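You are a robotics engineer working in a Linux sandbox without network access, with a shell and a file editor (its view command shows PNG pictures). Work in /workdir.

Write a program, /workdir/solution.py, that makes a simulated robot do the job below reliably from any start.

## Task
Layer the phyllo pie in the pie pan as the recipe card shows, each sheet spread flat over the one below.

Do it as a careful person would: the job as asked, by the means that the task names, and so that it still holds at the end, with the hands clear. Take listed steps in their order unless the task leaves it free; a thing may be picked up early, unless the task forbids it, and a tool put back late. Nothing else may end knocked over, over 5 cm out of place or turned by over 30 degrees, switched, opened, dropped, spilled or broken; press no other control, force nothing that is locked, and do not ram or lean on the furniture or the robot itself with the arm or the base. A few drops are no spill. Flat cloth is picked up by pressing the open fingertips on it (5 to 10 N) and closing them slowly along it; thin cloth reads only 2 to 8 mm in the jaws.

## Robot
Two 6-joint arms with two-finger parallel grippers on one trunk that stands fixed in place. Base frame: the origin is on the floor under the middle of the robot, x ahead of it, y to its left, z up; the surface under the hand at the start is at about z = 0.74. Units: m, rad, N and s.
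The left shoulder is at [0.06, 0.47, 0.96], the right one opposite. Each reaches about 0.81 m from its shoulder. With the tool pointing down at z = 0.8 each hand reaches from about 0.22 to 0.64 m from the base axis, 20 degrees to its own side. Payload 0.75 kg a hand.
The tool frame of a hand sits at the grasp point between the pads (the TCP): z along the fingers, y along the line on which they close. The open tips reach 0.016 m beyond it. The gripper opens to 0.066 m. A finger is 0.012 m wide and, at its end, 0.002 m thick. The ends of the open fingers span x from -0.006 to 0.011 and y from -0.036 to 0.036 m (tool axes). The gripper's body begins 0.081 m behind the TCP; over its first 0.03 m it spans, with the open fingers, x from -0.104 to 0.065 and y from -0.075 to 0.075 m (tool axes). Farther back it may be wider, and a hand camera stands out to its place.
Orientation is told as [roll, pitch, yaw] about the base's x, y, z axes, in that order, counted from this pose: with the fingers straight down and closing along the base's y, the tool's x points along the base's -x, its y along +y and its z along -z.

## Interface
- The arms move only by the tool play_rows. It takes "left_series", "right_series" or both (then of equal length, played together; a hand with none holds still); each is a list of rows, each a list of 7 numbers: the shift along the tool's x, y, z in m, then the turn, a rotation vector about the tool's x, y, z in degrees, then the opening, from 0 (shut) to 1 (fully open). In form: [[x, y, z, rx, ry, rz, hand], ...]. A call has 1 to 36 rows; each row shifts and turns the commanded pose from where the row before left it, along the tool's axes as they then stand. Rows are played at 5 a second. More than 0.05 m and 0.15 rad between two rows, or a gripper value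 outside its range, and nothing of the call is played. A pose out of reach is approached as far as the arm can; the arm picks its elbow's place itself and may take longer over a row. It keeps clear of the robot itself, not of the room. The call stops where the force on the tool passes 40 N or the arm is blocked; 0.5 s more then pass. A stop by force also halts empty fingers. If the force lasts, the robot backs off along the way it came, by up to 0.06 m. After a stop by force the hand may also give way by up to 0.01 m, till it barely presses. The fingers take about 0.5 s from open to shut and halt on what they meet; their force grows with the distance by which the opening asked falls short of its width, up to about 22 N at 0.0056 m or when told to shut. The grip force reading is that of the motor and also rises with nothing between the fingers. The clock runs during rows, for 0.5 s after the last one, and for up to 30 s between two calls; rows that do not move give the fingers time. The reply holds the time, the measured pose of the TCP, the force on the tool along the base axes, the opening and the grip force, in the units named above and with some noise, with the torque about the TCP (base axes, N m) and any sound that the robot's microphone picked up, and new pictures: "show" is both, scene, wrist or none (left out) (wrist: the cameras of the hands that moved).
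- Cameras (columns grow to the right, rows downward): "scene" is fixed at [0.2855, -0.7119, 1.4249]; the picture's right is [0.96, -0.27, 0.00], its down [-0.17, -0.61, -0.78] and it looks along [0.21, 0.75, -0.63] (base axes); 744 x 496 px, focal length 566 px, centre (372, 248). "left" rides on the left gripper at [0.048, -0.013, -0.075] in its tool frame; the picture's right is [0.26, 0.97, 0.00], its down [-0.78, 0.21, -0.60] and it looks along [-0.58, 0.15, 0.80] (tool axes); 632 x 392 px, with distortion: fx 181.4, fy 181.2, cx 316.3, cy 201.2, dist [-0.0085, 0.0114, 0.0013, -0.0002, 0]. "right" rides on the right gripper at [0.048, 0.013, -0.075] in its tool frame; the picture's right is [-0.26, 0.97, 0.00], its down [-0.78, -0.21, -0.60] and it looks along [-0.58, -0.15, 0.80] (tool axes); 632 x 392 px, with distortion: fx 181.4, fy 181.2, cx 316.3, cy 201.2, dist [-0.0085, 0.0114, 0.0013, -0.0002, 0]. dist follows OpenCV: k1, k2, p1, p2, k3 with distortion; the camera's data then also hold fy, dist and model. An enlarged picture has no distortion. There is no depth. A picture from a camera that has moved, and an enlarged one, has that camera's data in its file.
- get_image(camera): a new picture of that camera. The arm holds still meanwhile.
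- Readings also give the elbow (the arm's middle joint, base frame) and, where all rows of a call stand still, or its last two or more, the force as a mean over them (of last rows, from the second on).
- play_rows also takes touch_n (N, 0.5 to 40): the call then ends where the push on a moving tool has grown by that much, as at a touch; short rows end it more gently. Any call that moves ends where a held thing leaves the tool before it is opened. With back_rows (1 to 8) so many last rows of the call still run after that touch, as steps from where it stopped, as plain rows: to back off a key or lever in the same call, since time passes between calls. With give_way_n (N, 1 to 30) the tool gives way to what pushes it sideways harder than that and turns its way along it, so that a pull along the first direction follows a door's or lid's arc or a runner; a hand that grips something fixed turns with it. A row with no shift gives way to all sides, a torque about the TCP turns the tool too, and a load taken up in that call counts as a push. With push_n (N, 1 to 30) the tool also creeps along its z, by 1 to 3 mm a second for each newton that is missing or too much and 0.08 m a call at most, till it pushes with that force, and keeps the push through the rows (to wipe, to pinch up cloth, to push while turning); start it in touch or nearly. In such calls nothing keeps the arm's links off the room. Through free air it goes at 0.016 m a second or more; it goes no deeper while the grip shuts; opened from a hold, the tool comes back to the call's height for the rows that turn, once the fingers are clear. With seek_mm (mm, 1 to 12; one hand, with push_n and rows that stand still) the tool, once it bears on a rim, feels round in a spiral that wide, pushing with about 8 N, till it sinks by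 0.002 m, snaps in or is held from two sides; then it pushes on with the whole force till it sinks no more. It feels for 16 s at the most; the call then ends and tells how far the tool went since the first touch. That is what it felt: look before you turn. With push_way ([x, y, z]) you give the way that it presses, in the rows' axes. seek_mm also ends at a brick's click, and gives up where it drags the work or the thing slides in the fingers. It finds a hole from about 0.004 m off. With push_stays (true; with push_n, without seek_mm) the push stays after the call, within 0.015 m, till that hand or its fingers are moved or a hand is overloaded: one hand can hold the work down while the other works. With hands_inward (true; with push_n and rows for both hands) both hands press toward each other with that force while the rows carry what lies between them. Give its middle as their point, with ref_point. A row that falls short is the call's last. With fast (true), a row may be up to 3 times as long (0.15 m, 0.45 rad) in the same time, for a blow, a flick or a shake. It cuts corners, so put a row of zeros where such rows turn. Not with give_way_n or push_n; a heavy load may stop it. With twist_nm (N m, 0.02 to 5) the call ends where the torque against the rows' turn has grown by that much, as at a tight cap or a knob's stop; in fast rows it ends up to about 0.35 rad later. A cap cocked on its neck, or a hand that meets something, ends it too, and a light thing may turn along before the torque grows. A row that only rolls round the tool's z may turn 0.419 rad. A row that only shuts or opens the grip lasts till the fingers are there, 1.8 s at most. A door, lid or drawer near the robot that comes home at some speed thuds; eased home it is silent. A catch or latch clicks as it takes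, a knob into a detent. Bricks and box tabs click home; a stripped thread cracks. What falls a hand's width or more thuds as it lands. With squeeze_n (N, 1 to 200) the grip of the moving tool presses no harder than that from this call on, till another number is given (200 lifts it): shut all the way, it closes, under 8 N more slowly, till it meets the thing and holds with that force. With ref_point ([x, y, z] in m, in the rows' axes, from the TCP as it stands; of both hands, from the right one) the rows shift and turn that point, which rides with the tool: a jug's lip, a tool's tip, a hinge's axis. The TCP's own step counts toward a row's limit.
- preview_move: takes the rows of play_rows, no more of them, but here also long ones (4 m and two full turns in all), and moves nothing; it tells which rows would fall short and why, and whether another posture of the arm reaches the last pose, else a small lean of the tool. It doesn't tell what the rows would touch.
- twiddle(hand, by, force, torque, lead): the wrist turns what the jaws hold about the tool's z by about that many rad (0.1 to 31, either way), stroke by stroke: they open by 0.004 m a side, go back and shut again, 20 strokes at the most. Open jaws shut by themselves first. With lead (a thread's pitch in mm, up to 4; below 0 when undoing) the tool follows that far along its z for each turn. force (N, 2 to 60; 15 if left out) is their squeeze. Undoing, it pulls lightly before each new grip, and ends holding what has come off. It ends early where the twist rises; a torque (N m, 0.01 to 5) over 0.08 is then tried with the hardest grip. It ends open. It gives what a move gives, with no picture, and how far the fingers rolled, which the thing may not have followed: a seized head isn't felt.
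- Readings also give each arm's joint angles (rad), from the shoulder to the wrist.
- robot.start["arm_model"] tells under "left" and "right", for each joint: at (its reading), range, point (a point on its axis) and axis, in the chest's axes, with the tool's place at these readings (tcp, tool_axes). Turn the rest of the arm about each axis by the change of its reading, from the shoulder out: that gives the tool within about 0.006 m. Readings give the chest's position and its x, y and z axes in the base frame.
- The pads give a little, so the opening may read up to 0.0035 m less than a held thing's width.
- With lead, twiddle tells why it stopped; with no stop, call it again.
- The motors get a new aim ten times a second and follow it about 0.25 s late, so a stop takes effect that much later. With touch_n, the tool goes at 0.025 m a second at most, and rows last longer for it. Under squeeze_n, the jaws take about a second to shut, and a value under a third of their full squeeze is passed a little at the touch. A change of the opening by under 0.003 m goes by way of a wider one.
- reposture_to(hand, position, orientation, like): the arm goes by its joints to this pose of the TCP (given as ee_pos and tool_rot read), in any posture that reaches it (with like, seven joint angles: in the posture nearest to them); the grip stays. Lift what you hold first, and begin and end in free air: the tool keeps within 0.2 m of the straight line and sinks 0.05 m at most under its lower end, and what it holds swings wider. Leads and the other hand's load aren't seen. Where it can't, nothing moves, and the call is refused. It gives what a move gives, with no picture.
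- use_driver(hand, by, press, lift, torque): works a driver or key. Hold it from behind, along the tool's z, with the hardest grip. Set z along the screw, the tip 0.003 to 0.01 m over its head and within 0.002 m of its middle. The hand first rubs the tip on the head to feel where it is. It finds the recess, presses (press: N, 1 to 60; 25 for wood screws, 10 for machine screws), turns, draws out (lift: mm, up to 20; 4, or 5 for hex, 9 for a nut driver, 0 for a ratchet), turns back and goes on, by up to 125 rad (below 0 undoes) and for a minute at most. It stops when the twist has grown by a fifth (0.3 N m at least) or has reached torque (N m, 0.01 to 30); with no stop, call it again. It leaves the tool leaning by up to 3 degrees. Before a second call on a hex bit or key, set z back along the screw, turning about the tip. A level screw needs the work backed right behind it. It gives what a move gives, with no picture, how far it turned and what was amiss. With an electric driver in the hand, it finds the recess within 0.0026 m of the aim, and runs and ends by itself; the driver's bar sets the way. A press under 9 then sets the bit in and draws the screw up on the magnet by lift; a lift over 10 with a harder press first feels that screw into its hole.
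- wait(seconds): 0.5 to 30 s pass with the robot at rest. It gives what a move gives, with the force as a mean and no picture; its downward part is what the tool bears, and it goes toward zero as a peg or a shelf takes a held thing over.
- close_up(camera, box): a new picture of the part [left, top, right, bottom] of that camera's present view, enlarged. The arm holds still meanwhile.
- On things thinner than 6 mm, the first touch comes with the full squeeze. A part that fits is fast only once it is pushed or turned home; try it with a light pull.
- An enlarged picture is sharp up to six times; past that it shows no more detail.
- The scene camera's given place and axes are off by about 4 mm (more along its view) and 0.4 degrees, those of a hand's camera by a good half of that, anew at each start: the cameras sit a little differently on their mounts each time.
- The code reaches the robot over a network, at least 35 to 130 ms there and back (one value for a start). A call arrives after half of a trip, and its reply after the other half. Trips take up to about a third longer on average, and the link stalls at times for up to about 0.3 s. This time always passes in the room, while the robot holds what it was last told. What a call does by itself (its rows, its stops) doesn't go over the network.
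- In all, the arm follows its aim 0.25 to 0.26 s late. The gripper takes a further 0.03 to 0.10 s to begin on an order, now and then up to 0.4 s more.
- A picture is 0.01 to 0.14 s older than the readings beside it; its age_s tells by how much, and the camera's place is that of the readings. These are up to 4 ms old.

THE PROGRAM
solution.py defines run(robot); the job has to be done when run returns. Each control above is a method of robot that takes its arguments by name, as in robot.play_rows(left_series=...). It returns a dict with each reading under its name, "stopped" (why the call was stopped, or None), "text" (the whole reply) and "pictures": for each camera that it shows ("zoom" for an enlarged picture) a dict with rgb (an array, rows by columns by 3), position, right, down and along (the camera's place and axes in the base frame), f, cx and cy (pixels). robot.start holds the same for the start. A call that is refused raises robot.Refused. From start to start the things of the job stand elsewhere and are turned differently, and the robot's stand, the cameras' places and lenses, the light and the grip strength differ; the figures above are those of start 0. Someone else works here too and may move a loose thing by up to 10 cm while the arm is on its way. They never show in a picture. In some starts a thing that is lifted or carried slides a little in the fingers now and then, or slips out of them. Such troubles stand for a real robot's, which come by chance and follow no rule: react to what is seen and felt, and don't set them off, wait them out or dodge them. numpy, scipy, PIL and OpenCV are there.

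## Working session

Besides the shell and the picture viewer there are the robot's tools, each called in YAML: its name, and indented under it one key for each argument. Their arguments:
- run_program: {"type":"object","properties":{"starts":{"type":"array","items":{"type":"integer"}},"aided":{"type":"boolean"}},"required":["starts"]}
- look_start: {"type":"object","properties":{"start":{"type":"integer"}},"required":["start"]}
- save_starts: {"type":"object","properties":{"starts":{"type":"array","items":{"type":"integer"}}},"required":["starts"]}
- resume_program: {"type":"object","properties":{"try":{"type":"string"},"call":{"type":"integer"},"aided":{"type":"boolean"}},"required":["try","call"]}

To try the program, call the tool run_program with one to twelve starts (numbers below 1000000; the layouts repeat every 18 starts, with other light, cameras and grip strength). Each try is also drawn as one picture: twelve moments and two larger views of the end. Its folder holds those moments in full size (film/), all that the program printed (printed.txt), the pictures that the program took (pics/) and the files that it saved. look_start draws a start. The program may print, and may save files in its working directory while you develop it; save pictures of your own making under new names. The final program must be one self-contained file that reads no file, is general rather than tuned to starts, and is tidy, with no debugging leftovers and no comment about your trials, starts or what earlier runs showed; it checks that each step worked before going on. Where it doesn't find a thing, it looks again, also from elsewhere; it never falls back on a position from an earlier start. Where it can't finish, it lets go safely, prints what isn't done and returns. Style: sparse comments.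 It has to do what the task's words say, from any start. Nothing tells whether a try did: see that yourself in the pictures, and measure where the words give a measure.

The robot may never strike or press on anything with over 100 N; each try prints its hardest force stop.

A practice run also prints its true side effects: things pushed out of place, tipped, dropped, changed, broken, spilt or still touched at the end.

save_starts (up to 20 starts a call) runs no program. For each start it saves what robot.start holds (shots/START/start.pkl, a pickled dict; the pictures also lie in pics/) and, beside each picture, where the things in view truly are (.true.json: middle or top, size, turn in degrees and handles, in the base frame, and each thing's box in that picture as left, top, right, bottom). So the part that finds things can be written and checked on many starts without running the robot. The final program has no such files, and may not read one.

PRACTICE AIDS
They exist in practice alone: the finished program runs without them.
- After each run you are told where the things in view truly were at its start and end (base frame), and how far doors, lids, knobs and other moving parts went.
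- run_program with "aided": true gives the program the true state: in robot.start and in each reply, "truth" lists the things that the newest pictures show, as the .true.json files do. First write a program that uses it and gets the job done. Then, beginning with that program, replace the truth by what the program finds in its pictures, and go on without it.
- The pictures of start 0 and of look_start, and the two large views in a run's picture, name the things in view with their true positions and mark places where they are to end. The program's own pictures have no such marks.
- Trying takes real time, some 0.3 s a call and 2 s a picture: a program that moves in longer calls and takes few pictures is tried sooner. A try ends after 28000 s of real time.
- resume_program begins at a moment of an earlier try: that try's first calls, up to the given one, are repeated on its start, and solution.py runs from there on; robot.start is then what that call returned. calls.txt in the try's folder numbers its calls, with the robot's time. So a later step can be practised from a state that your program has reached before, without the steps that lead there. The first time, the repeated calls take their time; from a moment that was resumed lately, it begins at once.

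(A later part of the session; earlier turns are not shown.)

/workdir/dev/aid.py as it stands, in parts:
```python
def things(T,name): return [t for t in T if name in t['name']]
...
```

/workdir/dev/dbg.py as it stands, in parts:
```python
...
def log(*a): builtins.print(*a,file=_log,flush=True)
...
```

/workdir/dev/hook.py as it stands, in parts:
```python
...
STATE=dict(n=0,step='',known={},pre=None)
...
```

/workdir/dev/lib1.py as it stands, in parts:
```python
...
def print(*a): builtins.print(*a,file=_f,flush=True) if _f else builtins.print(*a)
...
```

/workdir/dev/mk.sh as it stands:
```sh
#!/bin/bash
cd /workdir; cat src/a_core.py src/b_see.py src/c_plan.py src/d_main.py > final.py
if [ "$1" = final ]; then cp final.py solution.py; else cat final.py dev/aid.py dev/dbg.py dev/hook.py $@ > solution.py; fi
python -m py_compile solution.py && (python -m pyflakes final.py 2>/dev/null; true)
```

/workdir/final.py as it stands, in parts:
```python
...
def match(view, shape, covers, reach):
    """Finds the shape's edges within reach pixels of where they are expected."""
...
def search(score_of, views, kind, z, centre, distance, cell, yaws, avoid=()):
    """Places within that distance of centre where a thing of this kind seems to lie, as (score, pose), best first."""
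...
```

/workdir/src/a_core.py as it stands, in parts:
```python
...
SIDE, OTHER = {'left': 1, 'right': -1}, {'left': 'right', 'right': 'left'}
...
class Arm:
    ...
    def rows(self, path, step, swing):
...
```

```bash
cd /workdir; cat dev/hook.py dev/lg.sh dev/ed.py dev/res2.py dev/mkres.py; cat dev/d12.py; ls runs | tail -30
```

```text
import traceback
def near(T,x):
    c=[t for t in things(T,{'mat':'filling board','board':'dough board'}.get(x.kind,x.kind)) if 'centre' in t]
    return min(c,key=lambda t:norm(np.array(t['centre'][:2])-x.pose[:2])) if c else None
def terr(x,T):
    t=near(T,x)
    if t is None: return '?'
    b=tsheet(t) if x.kind=='sheet' else tpose(t,off=np.pi/2); a=x.pose
    return '%d,%d,%.0f'%(round((a[0]-b[0])*1e3),round((a[1]-b[1])*1e3),np.degrees(wrap(a[2]-b[2],np.pi/2)))
def hook(cls,name):
    def deco(f):
        old=getattr(cls,name); setattr(cls,name,lambda s,*a,**k:f(s,lambda:old(s,*a,**k),*a,**k))
    return deco
STATE=dict(n=0,step='',known={},pre=None)
def tag(s,t): STATE['n']+=1; s.robot.tag='%02d%s'%(STATE['n'],t)
def alltruth(s):
    T={}
    for x in s.robot.recent[-2:]:
        for t in x: T[t['name'],tuple(np.round(t.get('centre',0),2).ravel())]=t
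    return list(T.values())
@hook(Cook,'survey')
def _(s,go,*a,**k):
    tag(s,'survey'); fail=None
    try: r=go()
    except Trouble as e: fail=e
    T=alltruth(s)
    if s.outlooks['left']!=OUTLOOKS[0]: log('  OUTLOOK',OUTLOOKS.index(s.outlooks['left']))
    if s.room is not STATE.get('room') and s.room: STATE['room']=s.room; log('room pan',terr(s.pan,T),'board',terr(s.board,T),'mat',terr(s.mat,T))
    for k in('pan','dough board','filling board'):
        for t in things(T,k)[:1]:
            if k in STATE['known'] and norm(STATE['known'][k]-t['centre'])>0.004: log('  MOVED',k,(t['centre']-STATE['known'][k]).round(3))
            STATE['known'][k]=np.array(t['centre'])
    if STATE['pre'] and things(T,'pan'):
        kind,pre=STATE['pre']; STATE['pre']=None
        new=[t for t in things(T,kind) if 'centre' in t]
        if new and kind=='sheet':
            t=max(new,key=lambda t:min([norm(np.array(t['own_corners'])-k) for k in pre]+[9])); log(STATE['msg'],'=>',showk(t,tpan(T)),'f%.2f'%filled(s.views,s.pan,s.level))
        elif new:
            t=min(new,key=lambda t:norm(t['centre']-pre)); log(STATE['msg'],'=> PUT',((local(tpan(T),np.array(t['centre']))-0.744*UP)*1e3).round().astype(int),'t%d y%d'%(t['tilt'],round(wrap(t['yaw']+90-np.degrees(tpan(T)[2]),180))))
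    STATE['T']=T
    if fail: raise fail
    return r
@hook(Cook,'close_look')
def _(s,go,view,th,*a):
    r=go(); T=s.robot.recent[-1]
    (log if not r or th[0].support<0.5 else lambda *a:builtins.print(*a,file=_calls))('   look',th[0].kind[0],'OK' if r else 'BAD','sup %.2f'%th[0].support,'err',terr(th[0],T),'pan',terr(s.pan,STATE['T']),'rest',np.degrees(view.value[:3]).round(1),(view.value[3:]*1e3).round().astype(int)); tag(s,'close'); return r
@hook(Cook,'scoop')
def _(s,go,sheet):
    tag(s,'close'); T=STATE['T']; t=near(T,sheet); r=go()
    STATE['msg']='sheet '+(pinfo(r,sheet.pose[2])+' sw%d'%round(STATE['sw']) if r else 'MISSED')
    if not r: log(STATE['msg'])
    if r and t: STATE['pre']=('sheet',[np.array(x['own_corners']) for x in things(T,'sheet') if x is not t])
    return r
@hook(Cook,'pick')
def _(s,go,item,others,offset):
    tag(s,'close'); t=near(STATE['T'],item); r=go()
    STATE['msg']='%s t%s '%(item.kind,t and t['tilt'])+('c%.0f pitch %.0f w %.1f'%(r.cost,np.degrees(np.arcsin(-r.take[1][2,2])),s.arms['left'].width*1e3) if r else 'MISSED w %.1f'%(s.arms['left'].width*1e3))
    if not r: log(STATE['msg'])
    STATE['pre']=r and (item.kind,s.slot(offset)); STATE['yaw']=r and np.arctan2(r.put[1][1,1],r.put[1][0,1])+np.pi/2 or 0
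    return r
_swivel=swivel
def swivel(v,sh): a=_swivel(v,sh); STATE['sw']=np.degrees(a); return a
_drags=open('drag.pkl','wb')
@hook(Cook,'drag')
def _(s,go,plan):
    arm=s.arms[plan.side]; other='left' if plan.side=='right' else 'right'; tag(s,'drag'); rec=[]; pre=STATE['pre']
    def snap():
        T=things(s.robot.get_image(camera=other).get('truth',[]),'sheet'); p,R=arm.pose()
        K=max([np.array(t['own_corners']) for t in T],key=lambda K:min([norm(K-k) for k in pre[1]]+[9])) if T and pre else None
        rec.append(dict(tip=p+TIP*R[:,2],R=R,w=arm.width,K=K))
    def mv(*a,**k):
        r=Arm.move(arm,*a,**k)
        if SNAP: snap()
        else: rec.append(dict(w=arm.width))
        return r
    if SNAP: snap()
    arm.move=mv
    try: r=go()
    finally: del arm.move
    W=[x['w']*1e3 for x in rec if x['w']<0.01]; STATE['msg']+=' w%.1f-%.1f'%(W[0],W[-1])
    pickle.dump(dict(plan=tuple(plan),rec=rec,pan=s.pan.pose,board=s.board.pose,level=s.level,T=STATE['T']),_drags); _drags.flush()
    return r
SNAP=True
_run=run
def run(robot):
    robot=Tap(robot); builtins_print=print
    globals()['print']=lambda *a:(log(*a),builtins.print(*a))
    try: _run(robot)
    except Exception: log(traceback.format_exc()[-700:])
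    T=STATE['T']; pan=tpan(T); S=sorted([t for t in things(T,'sheet') if 'own_corners' in t],key=lambda t:t['centre'][2])
    log('end t',round(robot.last['clock']),' | '.join(' '.join(showk(t,pan).split()[i] for i in(1,5,7)) for t in S))
#!/bin/bash
for d in $(ls -d /workdir/runs/$1_start* | sort -t t -k4 -V); do echo "== $(basename $d)"; grep -v "${2:-^zzz}" $d/log.txt | cut -c1-${3:-150}; done
def sub(f,a,b,n=1):
    f='/workdir/'+f; s=open(f).read(); assert s.count(a)==n,(f,a,s.count(a)); open(f,'w').write(s.replace(a,b))

def _run(robot):
    C=CASE; side=C['side']; arm=Arm(robot,side); arm.opening=0.; arm.offsets.value=np.array(C['offsets']); arm.grip(0,1,squeeze_n=200)
    ortho=lambda R:Rotation.from_matrix(R).as_matrix()
    path=[(at_tip(np.array(t),ortho(R)),ortho(R)) for t,R in zip(C['tips'][1:],C['axes'][2:])]; pan=np.array(C['pan']); ims=[]
    for k,ks in enumerate(((0,4),(4,6),(6,8),(8,9),(9,10),(10,11),(11,12),(12,13))):
        arm.move(path[ks[0]:ks[1]],step=0.012,swing=0.07)
        c=robot.start['pictures']['scene'] if 'scene' in robot.start.get('pictures',{}) else None
        r=robot.get_image(camera='scene'); c=r['pictures']['scene']; d=place(pan,(0,-0.03),0.8)-c['position']; u,v=(int(c['f']*d@c[a]/(d@c['along'])+c[b]) for a,b in(('right','cx'),('down','cy')))
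        z=robot.close_up(camera='scene',box=[max(u-150,0),max(v-110,0),u+150,v+110])['pictures']['zoom']['rgb']; ims.append(cv2.resize(z,(360,264),interpolation=cv2.INTER_AREA))
        S=[t for t in things(r.get('truth',[]),'sheet') if 'own_corners' in t]; t=max(S,key=lambda t:t['own_corners'][0][2])
        log(ks[1],(local(pan,np.array(t['own_corners']))*1e3-[0,0,744]).round().astype(int).tolist(),t['lies_open'])
    cv2.imwrite('seq.png',np.vstack([np.hstack(ims[:4]),np.hstack(ims[4:])])[...,::-1])
    STATE['T']=r['truth']
# usage: mkres.py run/n/i -> dev/case.py with the state at that drag; prints the call number
exec(open('/workdir/dev/dr.py').read().split("if __name__")[0])
run,n,i=sys.argv[1].split('/'); name='%s_start%s'%(run,n); d=drags(name)[int(i)]; D=data(name); tag=sorted({x['tag'] for x in D if 'drag' in x['tag']})[int(i)]
S=[x for x in D if x['tag']==tag]; side=d['plan'].side; A=[];b=[]
for x,r in list(zip(S,d['rec']))[1:6]:
    p,R=FakeArm(side,x['read']).reading(); A.append(levers(side,p,R)); b.append(np.r_[turn_of(r['R']@R.T),r['tip']-TIP*r['R'][:,2]-p])
o=np.linalg.lstsq(np.vstack(A),np.concatenate(b),rcond=1e-4)[0]
P=d['plan']; K=d['rec'][0]['K']; e=K[2]-K[3]; y=np.arctan2(e[1],e[0])+np.pi/2; sheet=np.r_[(K[2]+place((0,0,y),CORNER))[:2],y]
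L=lambda a:np.round(np.array(a,float),5).tolist()
open('/workdir/dev/case.py','w').write('\nCASE=%r\n'%dict(side=side,flip=P.flip,tips=L(P.tips),axes=L(P.axes),offsets=L(o),pan=L(d['pan']),board=L(d['board']),level=float(d['level']),sheet=L(sheet)))
print(name,'call',S[0]['n']-1)
exec(open('/workdir/dev/dr.py').read().split("if __name__")[0])
import itertools
M=np.array([CORNER*(1,1),CORNER*(1,-1),-CORNER,CORNER*(-1,1)])
def yawK(K): K=K[1:,:2]; m=M[1:]-M[1:].mean(0); P=K-K.mean(0); return np.arctan2((m[:,0]*P[:,1]-m[:,1]*P[:,0]).sum(),(m*P).sum())
dg=np.degrees; X=[];N=[]
for pat in sys.argv[1:]:
  for d in drags(pat):
    r=d['rec']; f=d['plan'].flip
    if len(r)<7 or any(r[k]['K'] is None for k in(0,2,6)): continue
    pan=tpan(d['T']) if things(d['T'],'pan') else d['pan']; y0=yawK(r[0]['K']); y1=yawK(r[6]['K']); x={}
    for nm,k,y in(('g',0,y0),('e',4,pan[2])):
        R=r[k]['R']; n=-f*R[:,1]; J=wrap(np.arctan2(n[1],n[0])-y-ASKEW); s=np.arccos(n[2])
        x[nm+'area']=dg(np.sin(J)*(1-np.cos(s))); x[nm+'J']=dg(J); x[nm+'slope']=dg(s)
    x['angle']=dg(wrap(heading(r[0]['R'],f)-y0)); x['byaw']=dg(y0-pan[2]); x['i']=d['i']; x['right']=d['plan'].side=='right'; x['flip']=f
    A=local(pan,r[0]['K'][0])*1e3; C=local(pan,r[0]['K'][2])*1e3; x['Ax']=A[0]; x['Ay']=A[1]; x['Cx']=C[0]; x['Cy']=C[1]
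    x['hand']=dg(wrap(heading(r[4]['R'],f)-pan[2]))-x['angle']
    t=local(pan,r[4]['tip'])*1e3; x['tx']=t[0]; x['ty']=t[1]; x['tz']=t[2]-744
    K=local(pan,r[6]['K'])*1e3; x['YAW']=dg(y1-pan[2]); x['MX'],x['MY']=K[1:4:2].mean(0)[:2]; K=local(pan,r[2]['K'])*1e3; x['AC8']=dg(np.arctan2(*(K[2]-K[0])[1::-1])); x['short']=min(norm(r[6]['K'][i]-r[6]['K'][j])*1e3-n for i,j,n in((0,1,178),(2,3,178),(0,3,242),(1,2,242),(0,2,300),(1,3,300)))
    X.append(x); N.append('%s/%d/%d'%(pat,d['n'],d['i']))
V={k:np.array([x[k] for x in X],float) for k in X[0]}; ok=V['short']>-25; print(len(X),'bad',[n for n,o in zip(N,ok) if not o])
P=[k for k in V if k[0].islower() and k!='short' or k in('Ax','Ay','Cx','Cy')]
for tgt in('YAW','MX','MY','AC8'):
    y=V[tgt][ok]; print(tgt,'mean %.1f sd %.1f'%(y.mean(),y.std()))
    for m in(1,2,3):
        res=[]
        for cols in itertools.combinations(P,m):
            A=np.c_[np.array([V[c][ok] for c in cols]).T,np.ones(ok.sum())]; c=np.linalg.lstsq(A,y,rcond=None)[0]; res.append(((y-A@c).std(),cols,c))
        for s,cols,c in sorted(res,key=lambda r:r[0])[:2]: print('   sd %.1f'%s,' '.join('%+.2f*%s'%z for z in zip(c,cols)),'%+.1f'%c[-1])
print(np.corrcoef(V['AC8'][ok],V['YAW'][ok])[0,1])
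037_start48
037_start49
037_start50
037_start51
037_start52
038_start36
038_start37
038_start38
038_start39
038_start40
038_start41
038_start42
038_start45
038_start46
038_start48
038_start51
038_start53
039_start23
039_start33
039_start39
039_start41
039_start42
039_start43
039_start47
039_start48
039_start49
039_start50
039_start51
039_start52
040_start42
```

```bash
cd /workdir; cat runs/039_start33/log.txt | cut -c1-170; echo; cat runs/039_start49/log.txt | cut -c1-170; ls runs/039_start33 runs/039_start33/pics | head -120; cat dev/dbg.py | head -70
```

```text
room pan 3,4,-1 board ? mat ?
sheet l+1 c 15 s-82,51 g-74,52 e-90,40 sw2 w1.8-1.7 => open 1.00 short -1 mid 7,5 yaw 4 z [11  0  0  0] f1.00
butter t19 c-3 pitch 87 w 32.6 => PUT [-2 53  5] t0 y-1
butter t0 MISSED w 53.9
  OUTLOOK 1
   MSG 80 18close stopped in row 1 (left hand): the force on the tool passed its limit at 42 N (the readings are from after the stop); the commanded pose is now the measu
  OUTLOOK 1
butter t0 c-3 pitch 90 w 32.7 => PUT [ -1 -47   5] t0 y-90
sheet r+1 c 26 s-58,58 g22,51 e14,40 sw5 w1.9-1.9 => open 1.00 short -2 mid -3,-7 yaw -3 z [12  2  0 10] f1.00
feta t0 MISSED w 66.2
  OUTLOOK 1
  OUTLOOK 1
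feta t0 c-3 pitch 80 w 40.9 => PUT [57  2  7] t1 y0
feta t0 MISSED w 65.4
  OUTLOOK 2
feta t0 MISSED w 65.8
  OUTLOOK 3
feta t0 MISSED w 65.6
feta t0 c-3 pitch 90 w 41.6 => PUT [-68   3   7] t1 y0
sheet r+1 c 22 s-66,51 g14,51 e6,40 sw3 w1.7-1.7 => open 1.00 short -6 mid 9,12 yaw 10 z [33  7 13 25] f1.00
The pie is layered.
end t 434 1.00 8,5 3 | 1.00 -2,-4 -2 | 1.00 9,12 10

room pan 0,1,0 board ? mat ?
sheet MISSED
  OUTLOOK 1
sheet MISSED
  OUTLOOK 2
sheet l-1 c 15 s-18,58 g-1,45 e-18,51 sw-1 w1.3-1.3 => open 1.00 short -9 mid 27,-1 yaw 7 z [ 6  0 29  9] f0.99
  OUTLOOK 1
butter t0 c-3 pitch 90 w 32.6 => PUT [-2 48  5] t0 y1
butter t15 c-3 pitch 82 w 33.5 => PUT [ -4 -49   5] t0 y0
sheet l-1 c 13 s-26,51 g-18,45 e-34,51 sw4 w1.3-1.2 => open 1.00 short -5 mid 9,8 yaw 7 z [11  0 15 17] f1.00
feta t0 c-3 pitch 90 w 39.3 => PUT [-60   0   8] t3 y-1
feta t0 c-3 pitch 90 w 39.8 => PUT [61 -2  7] t1 y-88
sheet l+1 c 12 s-66,45 g-66,52 e-66,51 sw-13 w1.8-1.8 => open 1.00 short -2 mid 9,4 yaw 1 z [14  7  6  4] f1.00
The pie is layered.
end t 308 1.00 25,-1 7 | 1.00 9,8 7 | 1.00 9,4 1
runs/039_start33:
calls.txt
data.pkl
drag.pkl
film
film.png
log.txt
pics
printed.txt
rows.txt
solution.py

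runs/039_start33/pics:
000_left.json
000_left.png
000_right.json
000_right.png
000_scene.json
000_scene.png
005_left.json
005_left.png
006_right.json
006_right.png
010_left.json
010_left.png
012_left.json
012_left.png
018_right.json
018_right.png
019_right.json
019_right.png
022_right.json
022_right.png
024_right.json
024_right.png
027_right.json
027_right.png
029_right.json
029_right.png
031_right.json
031_right.png
034_right.json
034_right.png
037_left.json
037_left.png
038_right.json
038_right.png
039_left.json
039_left.png
040_right.json
040_right.png
044_left.json
044_left.png
046_left.json
046_left.png
062_left.json
062_left.png
063_right.json
063_right.png
066_left.json
066_left.png
069_left.json
069_left.png
087_left.json
087_left.png
088_right.json
088_right.png
091_left.json
091_left.png
094_left.json
094_left.png
110_left.json
110_left.png
111_right.json
111_right.png
116_left.json
116_left.png
118_right.json
118_right.png
121_right.json
121_right.png
123_right.json
123_right.png
129_left.json
129_left.png
130_left.json
130_left.png
133_left.json
133_left.png
135_left.json
135_left.png
137_left.json
137_left.png
140_left.json
140_left.png
142_left.json
142_left.png
144_left.json
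144_left.png
147_left.json
147_left.png
148_right.json
148_right.png
149_left.json
149_left.png
150_right.json
150_right.png
154_left.json
154_left.png
156_left.json
156_left.png
172_left.json
172_left.png
173_right.json
173_right.png
177_left.json
177_left.png
179_left.json
179_left.png
194_left.json


import builtins, pickle
np.set_printoptions(precision=4, suppress=True, linewidth=170)
_log=open('log.txt','w')
_calls=open('rows.txt','w')
def log(*a): builtins.print(*a,file=_log,flush=True)
class Tap:
    def __init__(s,r):
        s.r=r; s.recent=[]; s.start=r.start; s.Refused=r.Refused; s.tag='start'; s.n=0; s.T=[]; s.f=open('data.pkl','wb'); s.keep(r.start); s.last=r.start
    def keep(s,rep):
        if rep.get('pictures'):
            s.T=rep.get('truth',[]); s.recent=s.recent[-3:]+[s.T]
            for k,c in rep['pictures'].items():
                pickle.dump(dict(tag=s.tag,cam=k,n=s.n,pic={**c,'rgb':cv2.imencode('.png',c['rgb'])[1]},truth=s.T,read={a:b for a,b in s.last.items() if a not in('pictures','truth','text')} if s.n else {a:b for a,b in rep.items() if a not in('pictures','truth','text')}),s.f); s.f.flush()
    def __getattr__(s,k):
        def f(**kw):
            s.n+=1; rep=getattr(s.r,k)(**kw)
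            if 'left_ee_pos' in rep: s.last=rep
            s.keep(rep)
            ex=[l for l in rep.get('text','').split('\n') if l and not l.startswith(('left_','right_','chest','clock','left joints','right joints','pictures','truth','stops so far'))]
            if k in('play_rows','reposture_to') and (rep.get('stopped') or ex and 'as was asked' not in ex[0]): log('   MSG',s.n,s.tag,(str(rep.get('stopped') or '')+' '+' | '.join(ex))[:170])
            if k=='play_rows':
                h='left' if 'left_series' in kw else 'right'
                builtins.print(s.n,s.tag,h[0],len(kw[h+'_series']),'t%.1f'%rep['clock'],'p',(np.array(rep[h+'_ee_pos'])*1e3).round().astype(int),'F',np.round(rep[h+'_ft_force']).astype(int),'w %.1f gf %.1f'%(rep[h+'_width']*1e3,rep[h+'_grasp_force']),'ask %.2f'%kw[h+'_series'][-1][6],' | '.join(ex)[:200] if ex and 'as was asked' not in ex[0] or len(ex)>1 else '',file=_calls,flush=True)
            return rep
        return f
def showk(t,pan):
    K=local(pan,np.array(t['own_corners']))-0.744*UP; d=K[3]-K[0]+K[2]-K[1]
    e=min(norm(K[i]-K[j])*1e3-n for i,j,n in ((0,1,178),(2,3,178),(0,3,242),(1,2,242),(0,2,300),(1,3,300)))
    return 'open %.2f short %d mid %d,%d yaw %d z %s'%(t['lies_open'],e,*(K.mean(0)[:2]*1e3).round(),round(np.degrees(np.arctan2(d[1],d[0]))),(K[:,2]*1e3).round().astype(int))
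```

```bash
cd /workdir; sed -n '/^6[3-9] /,/^9[0-9] /p' runs/039_start33/rows.txt | cut -c1-200 | head -50; echo; grep -n -A30 '^15[0-9] ' runs/039_start33/rows.txt | cut -c1-160 | head -120
```

```text
63 14close l 1 t92.5 p [310 349 757] F [-2  1  8] w 52.5 gf 4.0 ask 0.00 
64 14close l 8 t94.7 p [309 350 757] F [-1  0  4] w 51.7 gf 1.8 ask 0.00 
65 14close l 3 t96.7 p [310 350 758] F [0 0 0] w 53.9 gf 0.1 ask 0.82 
66 14close l 6 t98.4 p [309 349 840] F [ 0  0 -4] w 53.9 gf 0.0 ask 0.82 
68 15survey r 1 t100.1 p [ 225 -283 1286] F [ 0  1 -4] w 0.0 gf 13.7 ask 0.00 
70 15survey l 1 t106.2 p [ 221  285 1278] F [ 0  0 -2] w 0.0 gf 4.5 ask 0.00 
74 16close l 7 t111.4 p [310 351 821] F [ 1 -1  2] w 65.5 gf 0.0 ask 1.00 
   look b OK sup 0.82 err 1,1,1 pan 0,3,-0 rest [ 0.4 -0.3  0.5] [0 1 1]
76 17close l 4 t113.1 p [304 343 787] F [2 0 1] w 65.5 gf 0.2 ask 1.00 
   look b OK sup 0.64 err 1,1,1 pan 0,3,-0 rest [ 0.4 -0.3  0.5] [0 1 1]
78 18close l 3 t114.6 p [302 342 768] F [0 2 2] w 65.5 gf 0.0 ask 1.00 
79 18close l 4 t115.9 p [305 341 756] F [-13   6  35] w 52.2 gf 0.0 ask 0.82 
80 18close l 8 t117.6 p [308 338 756] F [1 0 8] w 60.3 gf 0.2 ask 0.00 stopped in row 1 (left hand): the force on the tool passed its limit at 42 N (the readings are from after the stop); the commande
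81 18close l 1 t119.5 p [307 341 758] F [ 1  0 -1] w 33.2 gf 3.5 ask 0.00 
82 18close l 8 t121.7 p [306 341 759] F [ 2 -1  0] w 32.7 gf 3.1 ask 0.00 
83 18close l 6 t123.4 p [304 341 844] F [ 0 -1 -4] w 32.7 gf 2.7 ask 0.00 
84 18close l 17 t127.4 p [438  29 794] F [ 2 -1  2] w 32.7 gf 2.8 ask 0.00 
85 18close l 6 t129.2 p [437  27 764] F [ 2 -2  2] w 32.7 gf 2.9 ask 0.00 
86 18close l 3 t130.5 p [437  27 762] F [0 0 5] w 45.7 gf 0.1 ask 0.70 
87 18close l 7 t132.5 p [438  24 868] F [ 1 -1 -3] w 45.7 gf 0.0 ask 0.70 
89 19survey l 1 t138.7 p [ 223  286 1282] F [ 0 -1  0] w 0.3 gf 0.1 ask 0.00 
93 20survey l 1 t140.9 p [ 246  240 1244] F [0 0 3] w 0.3 gf 0.1 ask 0.00 

95:150 32close l 4 t223.5 p [532 264 792] F [2 0 2] w 65.6 gf 0.1 ask 1.00 
96-   look f OK sup 0.87 err 2,1,0 pan 1,3,-0 rest [ 0.3 -0.2 -0.2] [0 0 1]
97:152 33close l 3 t225.0 p [532 264 777] F [2 0 2] w 65.6 gf 0.0 ask 1.00 
98:153 33close l 4 t226.3 p [533 264 765] F [-7  2 13] w 66.1 gf 0.4 ask 1.00 
99:154 33close l 8 t233.3 p [535 267 764] F [-6  2 14] w 56.3 gf 2.4 ask 0.00 
100:155 33close l 1 t234.6 p [535 267 765] F [ 4 -2  0] w 46.3 gf 0.0 ask 0.00 
101:156 33close l 8 t236.7 p [535 266 765] F [ 4 -2  0] w 41.0 gf 2.2 ask 0.00 
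102:157 33close l 6 t238.5 p [535 266 849] F [ 0  0 -3] w 40.9 gf 2.3 ask 0.00 
103:158 33close l 11 t241.2 p [504  73 792] F [ 1 -1  1] w 40.9 gf 2.1 ask 0.00 
104:159 33close l 6 t243.0 p [503  73 764] F [-4  3  2] w 40.9 gf 2.1 ask 0.00 
105-160 33close l 3 t244.8 p [503  74 763] F [-1  0  0] w 57.9 gf 0.1 ask 0.88 
106-161 33close l 7 t246.7 p [509  70 870] F [ 0 -1 -3] w 58.1 gf 0.0 ask 0.88 
107-163 34survey l 1 t253.3 p [ 223  287 1281] F [ 0 -1  2] w 0.1 gf 0.1 ask 0.00 
108-167 35close l 7 t258.2 p [416 365 828] F [ 1 -1  3] w 66.3 gf 0.0 ask 1.00 
109-   look f OK sup 0.87 err 1,4,-0 pan 1,3,-0 rest [ 0.3 -0.1  0.1] [-1  2  1]
110-169 36close l 4 t259.9 p [415 366 791] F [1 0 2] w 66.3 gf 0.0 ask 1.00 
111-   look f OK sup 0.89 err 1,4,-0 pan 1,3,-0 rest [ 0.3 -0.1  0. ] [-1  2  1]
112-171 37close l 3 t261.4 p [415 365 774] F [-1  1  2] w 66.3 gf 0.1 ask 1.00 
113-172 37close l 4 t262.8 p [418 363 764] F [-8  3 21] w 64.3 gf 0.1 ask 1.00 
114-173 37close l 8 t269.7 p [422 361 763] F [-3  1 14] w 53.5 gf 3.4 ask 0.00 
115-174 37close l 1 t270.5 p [422 361 763] F [ 4 -1  5] w 53.5 gf 3.8 ask 0.00 
116-175 37close l 8 t272.6 p [422 361 763] F [ 4 -2  4] w 53.5 gf 3.9 ask 0.00 
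117-176 37close l 1 t273.4 p [421 361 763] F [ 4 -2  0] w 51.9 gf 0.9 ask 0.00 
118-177 37close l 8 t275.6 p [419 362 764] F [2 0 0] w 45.8 gf 1.6 ask 0.00 
119-178 37close l 3 t277.0 p [419 362 764] F [ 4 -1 -2] w 65.4 gf 0.0 ask 1.00 
120-179 37close l 6 t278.8 p [419 362 846] F [-2  0 -2] w 65.4 gf 0.0 ask 1.00 
121-181 38survey r 1 t280.8 p [ 244 -326 1198] F [2 2 4] w 0.0 gf 15.9 ask 0.00 
122-183 38survey l 1 t287.3 p [ 241  328 1188] F [ 1 -1  0] w 0.0 gf 6.3 ask 0.00 
123-187 39close l 7 t291.7 p [417 362 825] F [0 0 2] w 65.4 gf 0.2 ask 1.00 
124-   look f OK sup 0.87 err -1,5,-0 pan -1,3,-0 rest [ 0.3 -0.   0. ] [-2  2  2]
125-189 40close l 4 t293.4 p [417 363 790] F [2 0 2] w 65.4 gf 0.0 ask 1.00 
126-   look f OK sup 0.87 err -1,5,-0 pan -1,3,-0 rest [ 0.2 -0.  -0. ] [-2  3  2]
127-191 41close l 3 t294.9 p [417 364 774] F [-2  1  1] w 65.4 gf 0.0 ask 1.00 
128-192 41close l 4 t296.4 p [421 363 763] F [-10   3  21] w 64.1 gf 0.0 ask 1.00 
129-193 41close l 8 t303.4 p [426 361 763] F [-1  0 14] w 52.3 gf 3.7 ask 0.00 
130-194 41close l 1 t304.2 p [426 361 763] F [ 1 -1  6] w 52.3 gf 3.4 ask 0.00 
131-195 41close l 8 t306.4 p [426 361 763] F [2 0 4] w 52.3 gf 3.4 ask 0.00 
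132-196 41close l 1 t307.1 p [426 361 763] F [ 3 -2  0] w 51.5 gf 2.1 ask 0.00 
133-197 41close l 8 t309.3 p [425 361 764] F [2 0 0] w 47.6 gf 1.2 ask 0.00 
134-198 41close l 3 t310.6 p [425 361 763] F [ 2 -1 -1] w 65.8 gf 0.0 ask 1.00 
```

```bash
cd /workdir; head -50 runs/039_start49/rows.txt | cut -c1-200; sed -n 1,45p runs/039_start33/calls.txt | cut -c1-160 | tail -5
```

```text
2 01survey l 1 t3.0 p [ 247  236 1242] F [ 0 -1 -1] w 0.0 gf 16.8 ask 0.00 
4 01survey r 1 t6.2 p [ 246 -235 1245] F [1 5 4] w 0.3 gf 17.0 ask 0.00 
8 02close l 7 t13.7 p [317 -71 845] F [ 0 -2  1] w 66.0 gf 0.1 ask 1.00 
   look s OK sup 0.94 err -3,4,0 pan -3,2,0 rest [ 0.1  0.  -0. ] [1 0 0]
10 03close l 3 t15.6 p [309 -70 802] F [ 0 -1  2] w 66.0 gf 0.1 ask 1.00 
   look s OK sup 0.92 err -3,4,0 pan -3,3,0 rest [ 0.1  0.  -0. ] [1 0 0]
12 04close l 3 t17.4 p [307 -67 771] F [-2  6  2] w 66.0 gf 0.1 ask 1.00 
13 04close l 5 t19.1 p [344 -78 781] F [-3  9  1] w 66.0 gf 0.1 ask 1.00 
14 04close l 14 t22.5 p [325 -76 795] F [ 0 -1  1] w 0.4 gf 18.0 ask 0.00 
15 04close l 2 t23.5 p [325 -76 794] F [ 0 -2  1] w 0.4 gf 18.1 ask 0.00 
16 04close l 6 t25.3 p [296 -82 814] F [  2 -12  -2] w 19.2 gf 0.1 ask 0.30 
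17 04close l 7 t27.4 p [296 -85 917] F [ 1  0 -2] w 19.2 gf 0.0 ask 0.30 
19 05survey r 1 t29.1 p [ 228 -287 1287] F [ 1  0 -4] w 0.3 gf 17.3 ask 0.00 
21 05survey l 1 t32.3 p [ 221  280 1287] F [ 2 -2  4] w 0.1 gf 15.9 ask 0.00 
25 06close l 7 t38.7 p [310 -67 842] F [ 0 -2  2] w 65.8 gf 0.0 ask 1.00 
   look s OK sup 0.81 err -5,4,0 pan -4,3,-0 rest [-0.1  0.2 -0.1] [1 0 0]
27 07close l 3 t40.5 p [310 -66 802] F [ 0 -1  2] w 65.8 gf 0.1 ask 1.00 
   look s OK sup 0.75 err -5,4,0 pan -4,3,-0 rest [-0.   0.2 -0.1] [1 0 0]
29 08close l 3 t42.5 p [310 -66 773] F [-1  6  2] w 65.8 gf 0.1 ask 1.00 
30 08close l 5 t44.1 p [346 -75 780] F [-3 10  2] w 65.8 gf 0.0 ask 1.00 
31 08close l 14 t47.5 p [326 -72 795] F [ 0 -2  1] w 0.2 gf 16.4 ask 0.00 
32 08close l 2 t48.5 p [325 -72 794] F [ 1 -3  2] w 0.2 gf 17.4 ask 0.00 
33 08close l 6 t50.4 p [297 -79 814] F [  2 -10  -3] w 20.1 gf 0.1 ask 0.30 
34 08close l 7 t52.4 p [297 -81 915] F [ 0 -2 -3] w 20.1 gf 0.0 ask 0.30 
36 09survey r 1 t54.6 p [ 248 -331 1201] F [2 2 4] w 0.3 gf 17.6 ask 0.00 
38 09survey l 1 t57.9 p [ 242  322 1197] F [ 3 -2  3] w 0.0 gf 18.2 ask 0.00 
42 10close l 7 t64.4 p [312 -64 843] F [ 0 -2  2] w 65.8 gf 0.1 ask 1.00 
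   look s OK sup 0.78 err -5,5,0 pan -4,3,0 rest [-0.1  0.3 -0.1] [1 0 0]
44 11close l 3 t66.2 p [312 -64 802] F [ 1 -2  2] w 65.8 gf 0.0 ask 1.00 
   look s OK sup 0.75 err -6,5,0 pan -5,3,0 rest [-0.1  0.2 -0.2] [1 0 1]
46 12close l 3 t68.1 p [313 -64 773] F [-1  7  2] w 65.8 gf 0.0 ask 1.00 
47 12close l 5 t69.7 p [345 -75 778] F [-3  8  2] w 65.8 gf 0.1 ask 1.00 
48 12close l 13 t73.0 p [329 -72 794] F [  2 -12   0] w 1.3 gf 22.9 ask 0.00 
49 12close l 2 t74.0 p [329 -72 795] F [  2 -12   0] w 1.3 gf 22.6 ask 0.00 
52 13drag l 22 t79.3 p [478  69 898] F [ 4 -6 -2] w 1.3 gf 22.4 ask 0.00 
54 13drag l 15 t83.2 p [438 182 883] F [ 4 -2 -1] w 1.3 gf 23.2 ask 0.00 
56 13drag l 11 t86.1 p [372 234 818] F [0 0 2] w 1.3 gf 23.3 ask 0.00 
58 13drag l 5 t87.9 p [342 240 785] F [ 0 -1  1] w 1.3 gf 23.2 ask 0.00 
60 13drag l 6 t89.8 p [315 238 801] F [ 2 -3 -4] w 19.7 gf 0.1 ask 0.30 
62 13drag l 7 t92.0 p [317 234 902] F [ 0  0 -4] w 19.7 gf 0.0 ask 0.30 
65 14survey r 1 t94.3 p [ 251 -240 1250] F [-1 -3 -5] w 0.3 gf 17.3 ask 0.00 
67 14survey l 1 t97.6 p [ 247  230 1242] F [ 1 -2  0] w 0.0 gf 17.8 ask 0.00 
73 16close l 6 t103.4 p [391 334 835] F [0 0 2] w 65.3 gf 0.0 ask 1.00 
   look b OK sup 0.78 err -9,4,-0 pan -4,4,0 rest [ 1.6  1.5 -0.6] [-1 -1 -2]
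75 17close l 3 t105.0 p [386 336 804] F [ 1 -1  2] w 65.3 gf 0.2 ask 1.00 
   look b OK sup 0.78 err -8,3,-1 pan -4,4,0 rest [ 1.3  1.2 -0.5] [ 0  0 -2]
77 18close l 3 t106.6 p [386 336 786] F [ 1 -1  2] w 65.3 gf 0.1 ask 1.00 
78 18close l 4 t108.1 p [385 336 768] F [0 0 3] w 53.5 gf 0.1 ask 0.82 
79 18close l 8 t111.7 p [386 336 767] F [-2  2  4] w 32.7 gf 2.8 ask 0.00 
80 18close l 6 t113.5 p [389 332 858] F [-1 -1 -4] w 32.6 gf 2.3 ask 0.00 
41 51.5 s play_rows
42 52.9 s play_rows
43 56.6 s play_rows
44 58.6 s play_rows
45 61.9 s play_rows
```

```bash
cd /workdir; cat > dev/f1.py <<'E'
import glob,re,sys
for d in sorted(sum([glob.glob('/workdir/runs/%s_start*'%r) for r in sys.argv[1:]],[])):
    L=[l for l in open(d+'/rows.txt')]; out=[]
    for i,l in enumerate(L):
        if re.match(r'\s+look [bf] OK',l) and i+3<len(L) and 'look' not in L[i+2] and 'look' not in L[i+1]:
            g=lambda l:re.search(r'p \[\s*(\S+)\s+(\S+)\s+(\S+)\] F \[\s*(\S+)\s+(\S+)\s+(\S+)\] w (\S+) gf (\S+) ask (\S+)',l).groups()
            try:
                a=g(L[i+2]); b=g(L[i+3]); k=i+3
                while float(g(L[k+1])[-1])==0 and int(g(L[k+1])[2])<800: k+=1
                P=[g(L[j]) for j in range(k+1,k+5) if ' p [' in L[j]]
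                out.append('%s z%s F%s w%s n%d put z%s F%s'%(l.split()[1],a[2],a[5],b[6],k-i-2,P[2][2],P[2][5]))
            except Exception as e: pass
    print(d[-12:],' | '.join(out))
E
python dev/f1.py 038 039 | cut -c1-260
```

```text
/038_start36 b z764 F2 w48.0 n3 put z769 F2 | b z765 F2 w32.8 n1 put z774 F1 | f z759 F2 w39.0 n1 put z771 F1 | f z759 F3 w41.2 n1 put z775 F1
/038_start37 b z761 F2 w41.9 n3 put z768 F1 | b z758 F2 w33.0 n1 put z767 F2 | f z766 F2 w38.4 n1 put z774 F2 | f z765 F2 w40.9 n1 put z772 F2
/038_start38 b z756 F3 w32.9 n1 put z763 F1 | b z763 F2 w32.7 n1 put z770 F1 | f z761 F2 w40.9 n1 put z771 F1 | f z769 F3 w40.8 n1 put z780 F1
/038_start39 b z765 F10 w33.2 n1 put z761 F3 | b z778 F2 w54.1 n2 put z764 F3 | f z758 F3 w40.9 n1 put z770 F1 | f z770 F3 w40.0 n1 put z772 F3
/038_start40 b z766 F6 w32.6 n1 put z767 F2 | b z765 F8 w40.0 n3 put z766 F3 | f z759 F3 w40.0 n1 put z772 F1 | f z766 F8 w41.7 n1 put z774 F1
/038_start41 b z756 F18 w33.0 n1 put z760 F3 | b z762 F7 w33.3 n1 put z766 F2 | f z759 F24 w48.9 n3 put z768 F1 | f z754 F3 w39.7 n1 put z770 F2
/038_start42 b z757 F1 w32.3 n1 put z770 F2 | b z759 F2 w32.5 n1 put z768 F2 | f z757 F2 w40.0 n1 put z772 F1 | f z766 F3 w40.3 n1 put z773 F2
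/038_start45 b z756 F2 w33.6 n1 put z767 F1 | b z766 F8 w32.5 n1 put z767 F1 | f z764 F3 w44.3 n1 put z775 F1 | f z764 F2 w42.9 n1 put z780 F2
/038_start46 b z765 F13 w33.0 n1 put z765 F0 | b z756 F3 w32.9 n1 put z764 F4 | f z761 F12 w41.3 n1 put z771 F2 | f z761 F2 w41.0 n1 put z771 F2
/038_start48 b z756 F9 w42.3 n3 put z764 F1 | b z764 F6 w39.6 n3 put z766 F1 | f z763 F12 w39.7 n1 put z771 F2 | f z764 F9 w48.6 n3 put z770 F2
/038_start51 b z875 F-4 w0.2 n1 put z792 F3 | b z756 F6 w32.3 n1 put z766 F2 | b z758 F2 w33.0 n1 put z766 F3 | f z764 F4 w41.4 n1 put z772 F1 | f z765 F2 w38.8 n1 put z771 F1
/038_start53 b z760 F6 w32.3 n1 put z769 F1 | b z767 F2 w32.9 n1 put z775 F1 | f z762 F2 w39.0 n1 put z776 F2 | f z770 F2 w41.5 n1 put z1279 F0 | f z764 F2 w37.8 n1 put z782 F1
/039_start23 b z767 F3 w33.1 n1 put z769 F2 | b z753 F3 w32.3 n1 put z763 F2 | f z759 F9 w41.4 n1 put z774 F2 | f z759 F3 w40.4 n1 put z774 F1
/039_start33 b z762 F11 w33.0 n1 put z765 F2 | b z757 F31 w55.6 n5 put z1286 F-4 | b z756 F35 w60.3 n3 put z764 F2 | f z764 F18 w56.2 n5 put z1285 F-4 | f z765 F13 w56.3 n3 put z764 F2 | f z764 F21 w53.5 n5 put z1198 F4 | f z763 F21 w52.3 n5 put z1216 F-4 | f 
/039_start39 b z765 F9 w32.8 n1 put z760 F3 | b z762 F6 w32.3 n1 put z764 F2 | f z757 F11 w40.2 n1 put z768 F1 | f z784 F2 w66.0 n2 put z775 F3
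/039_start41 b z758 F17 w33.5 n1 put z762 F4 | b z762 F6 w32.9 n1 put z761 F2 | f z760 F18 w43.5 n1 put z768 F3 | f z756 F2 w40.4 n1 put z772 F2
/039_start42 b z757 F2 w32.9 n1 put z770 F2 | b z758 F4 w32.1 n1 put z770 F1 | f z756 F2 w39.4 n1 put z772 F1 | f z766 F1 w41.4 n1 put z775 F2
/039_start43 b z756 F9 w32.8 n1 put z767 F2 | b z767 F5 w32.3 n1 put z771 F3 | f z756 F9 w55.7 n3 put z772 F2 | f z769 F2 w39.7 n1 put z777 F2
/039_start47 b z756 F9 w39.7 n3 put z762 F2 | b z767 F11 w33.0 n1 put z765 F3 | f z756 F12 w63.4 n3 put z766 F0 | f z768 F10 w40.3 n1 put z772 F2
/039_start48 b z866 F-3 w0.0 n1 put z789 F2 | b z756 F8 w33.5 n1 put z765 F3 | b z764 F9 w40.0 n3 put z766 F2 | f z763 F1 w39.4 n1 put z772 F3 | f z764 F10 w38.3 n1 put z770 F2
/039_start49 b z768 F3 w32.7 n1 put z771 F2 | b z762 F2 w33.6 n1 put z769 F2 | f z766 F2 w40.0 n1 put z774 F1 | f z767 F3 w39.8 n1 put z774 F1
/039_start50 b z757 F2 w32.3 n1 put z770 F2 | b z772 F2 w33.3 n1 put z774 F2 | f z762 F2 w40.8 n1 put z774 F2 | f z775 F2 w40.9 n1 put z786 F3
/039_start51 b z765 F7 w32.2 n1 put z769 F3 | b z757 F1 w33.1 n1 put z766 F1 | f z766 F2 w41.0 n1 put z773 F2 | f z876 F-3 w0.0 n1 put z799 F1 | f z764 F5 w37.8 n1 put z773 F1
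/039_start52 b z756 F28 w33.8 n1 put z764 F4 | b z768 F7 w33.1 n1 put z777 F2 | f z761 F2 w41.9 n1 put z771 F1 | f z767 F9 w45.6 n3 put z776 F1
```

```bash
cd /workdir; cat dev/res.py | head -40; ls runs/039_start49/pics | head -30; cat dev/v1.py; cat dev/aid.py
```

```text
def _run(robot):
    side=[s for s in SIDE if 0.0004<robot.start[s+'_width']<0.01][0]; other='left' if side=='right' else 'right'
    arm=Arm(robot,side); arm.opening=0.; mem={}
    arm.aim=lambda p,R,q,lift:(p,R,q,lift)
    M=np.array([CORNER*(1,1),CORNER*(1,-1),-CORNER,CORNER*(-1,1)])
    def rigid(K): P=K[:,:2]-K[:,:2].mean(0); return np.r_[K[:,:2].mean(0)*1e3,np.degrees(np.arctan2((M[:,0]*P[:,1]-M[:,1]*P[:,0]).sum(),(M*P).sum()))].round().astype(int).tolist()
    def state(t):
        T=robot.get_image(camera=other).get('truth',[]); pan=mem.setdefault('pan',things(T,'pan') and tpan(T))
        S=sorted([t for t in things(T,'sheet') if within(pan,PAN,np.array(t['centre']))],key=lambda t:-t['own_corners'][0][2])
        F=[(local(pan,np.array(t['centre']))[:2]*1e3).round().astype(int).tolist() for k in ('butter','feta') for t in things(T,k) if 'centre' in t and within(pan,PAN,np.array(t['centre']))]
        K=local(pan,np.array(S[0]['own_corners']))
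        log(t,[rigid(local(pan,np.array(t['own_corners']))) for t in S],'z',((K[:,2]-.744)*1e3).round().astype(int),'open %.2f'%S[0]['lies_open'],F,'w%.1f'%(arm.width*1e3))
    state('start'); pan=mem['pan']; p0,R0=arm.reading(); tip0=p0+TIP*R0[:,2]; arm.grip(0,2,squeeze_n=200)
    def to(yaw=0,h=0,ahead=0,left=0):
        R=yawed(rad(yaw))@R0; back=span(0.276,DROP_HEIGHT)-span(0.276,DROP_HEIGHT+h)-ahead
        return at_tip(tip0+h*UP+back*pointing(pan[2]+ASKEW)+left*pointing(pan[2]+ASKEW+np.pi/2),R),R
    def go(t,*P): arm.move(list(P),step=0.012,swing=0.07); state(t)
    go('turn-10',to(-10)); go('turn-20',to(-20)); go('turn0',to(0)); go('turn+10',to(10)); go('turn0',to(0))
    go('lift',to(0,.04)); go('turn-10',to(-10,.04)); go('down',to(-10))
    go('lift',to(-10,.05),to(-10,.1)); go('turn0',to(0,.1)); go('down',to(0,.05),to(0))
    go('lift',to(0,.05),to(0,.1)); go('turn-20',to(-20,.1)); go('down',to(-20,.05),to(-20)); go('turn-10',to(-10))
000_left.json
000_left.png
000_right.json
000_right.png
000_scene.json
000_scene.png
006_left.json
006_left.png
007_right.json
007_right.png
011_left.json
011_left.png
013_left.json
013_left.png
027_left.json
027_left.png
028_right.json
028_right.png
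032_left.json
032_left.png
034_left.json
034_left.png
048_left.json
048_left.png
049_right.json
049_right.png
053_left.json
053_left.png
055_left.json
055_left.png
exec(open('/workdir/dev/dr.py').read().split("if __name__")[0])
ims=[]
for a in sys.argv[2:]:
    run,i,ks=a.split('/'); D=data(run); n=int(run.split('start')[1]); tag=sorted({d['tag'] for d in D if 'drag' in d['tag']})[int(i)]
    P=[d for d in D if d['tag']==tag]
    for k in ks:
        d=P[int(k)]; v=view(d,{}); pan=tpan(world(D,0,n)); c=v.project(place(pan,[(0,float(sys.argv[1]))],RIM))[0].astype(int)
        im=np.pad(d['pic']['rgb'],((100,100),(100,100),(0,0)))[c[1]+100-75:c[1]+100+75,c[0]+100-90:c[0]+100+90]
        ims.append(lab(cv2.resize(im,None,fx=2,fy=2,interpolation=cv2.INTER_CUBIC),a[9:]+k))
mont(ims,min(4,len(ims)),330)
def things(T,name): return [t for t in T if name in t['name']]
def tpose(t,period=np.pi,off=0.): return np.array([*t['centre'][:2],wrap(rad(t['yaw'])+off,period)])
def tpan(T): return tpose(things(T,'pan')[0],off=np.pi/2*(things(T,'pan')[0]['size'][0]<0.26))
def tboard(T): t=things(T,'dough board')[0]; return tpose(t,off=np.pi/2*(t['size'][0]>0.25))
def tsheet(t):
    k=np.array(t['own_corners']); d=k[3]-k[0]+k[2]-k[1]; y=np.arctan2(d[1],d[0])
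    return np.r_[(k[0]-place((0,0,y),CORNER))[:2],y]
def pinfo(p,y=0.):
    a=lambda R:'%d,%d'%(round(np.degrees(np.arctan2(R[1,2],R[0,2])-y)),round(-np.degrees(np.arcsin(R[2,2]))))
    return '%s%+d c%3.0f s%s g%s e%s'%(p.side[0],p.flip,min(999,p.cost),a(p.axes[0]),a(p.axes[1]),a(p.axes[-1]))
def angles(P,stages):
    out=[]; held=None
    for R,(tip,e,slope) in zip(P.axes[1:],stages):
        n=-P.flip*R[:,1]; l=np.cross(UP,e); d=unit(np.cross(l,n)); tw=np.degrees(np.arctan2(R[:,2]@np.cross(n,d),R[:,2]@d)); held=tw if held is None else held
        out.append((np.degrees(np.arctan2(e[1],e[0])),np.degrees(np.arctan2(n@e,n[2])),np.degrees(np.arcsin(n@l)),tw-held))
    return held,np.round(out).astype(int).T
def wings(t):
    A,B,C,D=np.array(t['own_corners']); e=unit((C-A)*[1,1,0]); l=np.cross(UP,e)
    return '%d/%d'%(-(B-C)@l*1e3,(B[2]-0.744)*1e3),'%d/%d'%((D-C)@l*1e3,(D[2]-0.744)*1e3)
```

```bash
cd /workdir; cat > dev/res3.py <<'E'

def _run(robot):
    side=min(SIDE,key=lambda s:robot.start[s+'_ee_pos'][2]); p=np.array(robot.start[side+'_ee_pos']); ims=[]
    r=robot.get_image(camera='scene'); c=r['pictures']['scene']; d=p-c['position']; u,v=(int(c['f']*d@c[a]/(d@c['along'])+c[b]) for a,b in(('right','cx'),('down','cy')))
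    z=robot.close_up(camera='scene',box=[max(u-60,0),max(v-40,0),u+60,v+50])['pictures']['zoom']['rgb']; ims.append(cv2.resize(z,(520,392),interpolation=cv2.INTER_AREA))
    ims.append(robot.get_image(camera=side)['pictures'][side]['rgb'])
    for t in things(r.get('truth',[]),'sheet'): log((np.array(t['own_corners'][0])*1e3).round())
    log(p)
    cv2.imwrite('seq.png',np.hstack(ims)[...,::-1]); STATE['T']=r['truth']
E
dev/mk.sh dev/res3.py; sed -n 8,20p runs/039_start49/calls.txt
```

```text
8 13.7 s play_rows
9 13.8 s get_image
10 15.6 s play_rows
11 15.7 s get_image
12 17.4 s play_rows
13 19.1 s play_rows
14 22.5 s play_rows
15 23.5 s play_rows
16 25.3 s play_rows
17 27.4 s play_rows
18 28.3 s reposture_to
19 29.1 s play_rows
20 31.3 s reposture_to
```

resume_program:
  try: "039_start49"
  call: 13
  aided: true

```text
start 49: the program ran to its end; ended at 19 s after 3 calls; force stops 0; side effects: pie sheet is still touched; picture: runs/041_start49/film.png
truly, at the start (base frame, m): half phyllo sheet middle [0.479, -0.186, 0.77], its own corners [[0.339, -0.133, 0.763], [0.387, -0.304, 0.763], [0.62, -0.239, 0.77], [0.572, -0.067, 0.77]], 100% lying open; half phyllo sheet middle [0.47, -0.152, 0.77], its own corners [[0.33, -0.099, 0.762], [0.378, -0.27, 0.763], [0.611, -0.205, 0.771], [0.562, -0.033, 0.77]], 100% lying open; half phyllo sheet middle [0.46, -0.118, 0.77], its own corners [[0.32, -0.065, 0.762], [0.368, -0.237, 0.764], [0.601, -0.171, 0.771], [0.553, 0.0, 0.77]], 100% lying open; butter pat middle [0.391, 0.333, 0.753], turned -59.0 degrees; butter pat middle [0.378, 0.539, 0.749], turned 2.0 degrees; feta slice middle [0.311, 0.43, 0.753], turned 143.0 degrees; feta slice middle [0.435, 0.435, 0.753], turned -124.0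 degrees; pie pan middle [0.45, 0.163, 0.752], turned -94.0 degrees; dough board middle [0.489, -0.147, 0.755], turned -74.0 degrees; filling board middle [0.372, 0.422, 0.744], turned -91.0 degrees
truly, at the end (base frame, m): half phyllo sheet middle [0.479, -0.186, 0.77], its own corners [[0.34, -0.132, 0.761], [0.387, -0.304, 0.763], [0.62, -0.239, 0.77], [0.572, -0.067, 0.77]], 100% lying open; half phyllo sheet middle [0.47, -0.152, 0.77], its own corners [[0.331, -0.099, 0.759], [0.378, -0.27, 0.763], [0.611, -0.205, 0.771], [0.562, -0.034, 0.77]], 100% lying open; half phyllo sheet middle [0.46, -0.118, 0.77], its own corners [[0.324, -0.065, 0.762], [0.368, -0.236, 0.763], [0.601, -0.171, 0.771], [0.553, 0.0, 0.77]], 100% lying open; butter pat middle [0.391, 0.333, 0.753], turned -59.0 degrees; butter pat middle [0.378, 0.539, 0.749], turned 2.0 degrees; feta slice middle [0.311, 0.43, 0.753], turned 143.0 degrees; feta slice middle [0.435, 0.435, 0.753], turned -124.0 degrees; pie pan middle [0.45, 0.163, 0.752], turned -94.0 degrees; dough board middle [0.489, -0.147, 0.755], turned -74.0 degrees; recipe card middle [0.76, 0.082, 0.873], turned -92.0 degrees
```

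View /workdir/runs/041_start49/seq.png

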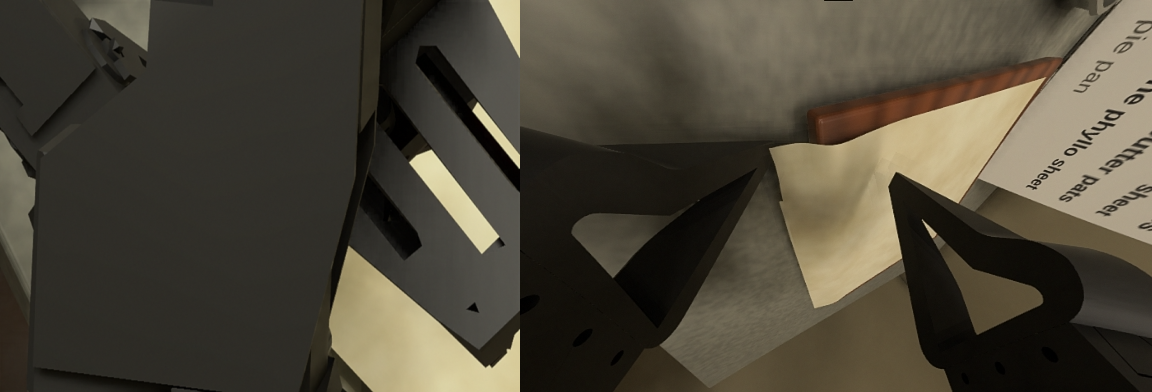

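```bash
cd /workdir; cat runs/041_start49/log.txt | head
```

```text
[ 340. -132.  761.]
[331. -99. 759.]
[324. -64. 762.]
[ 0.3439 -0.0781  0.7811]
end t 19 1.00 54,-346 20 | 1.00 42,-313 20 | 1.00 31,-279 20
```

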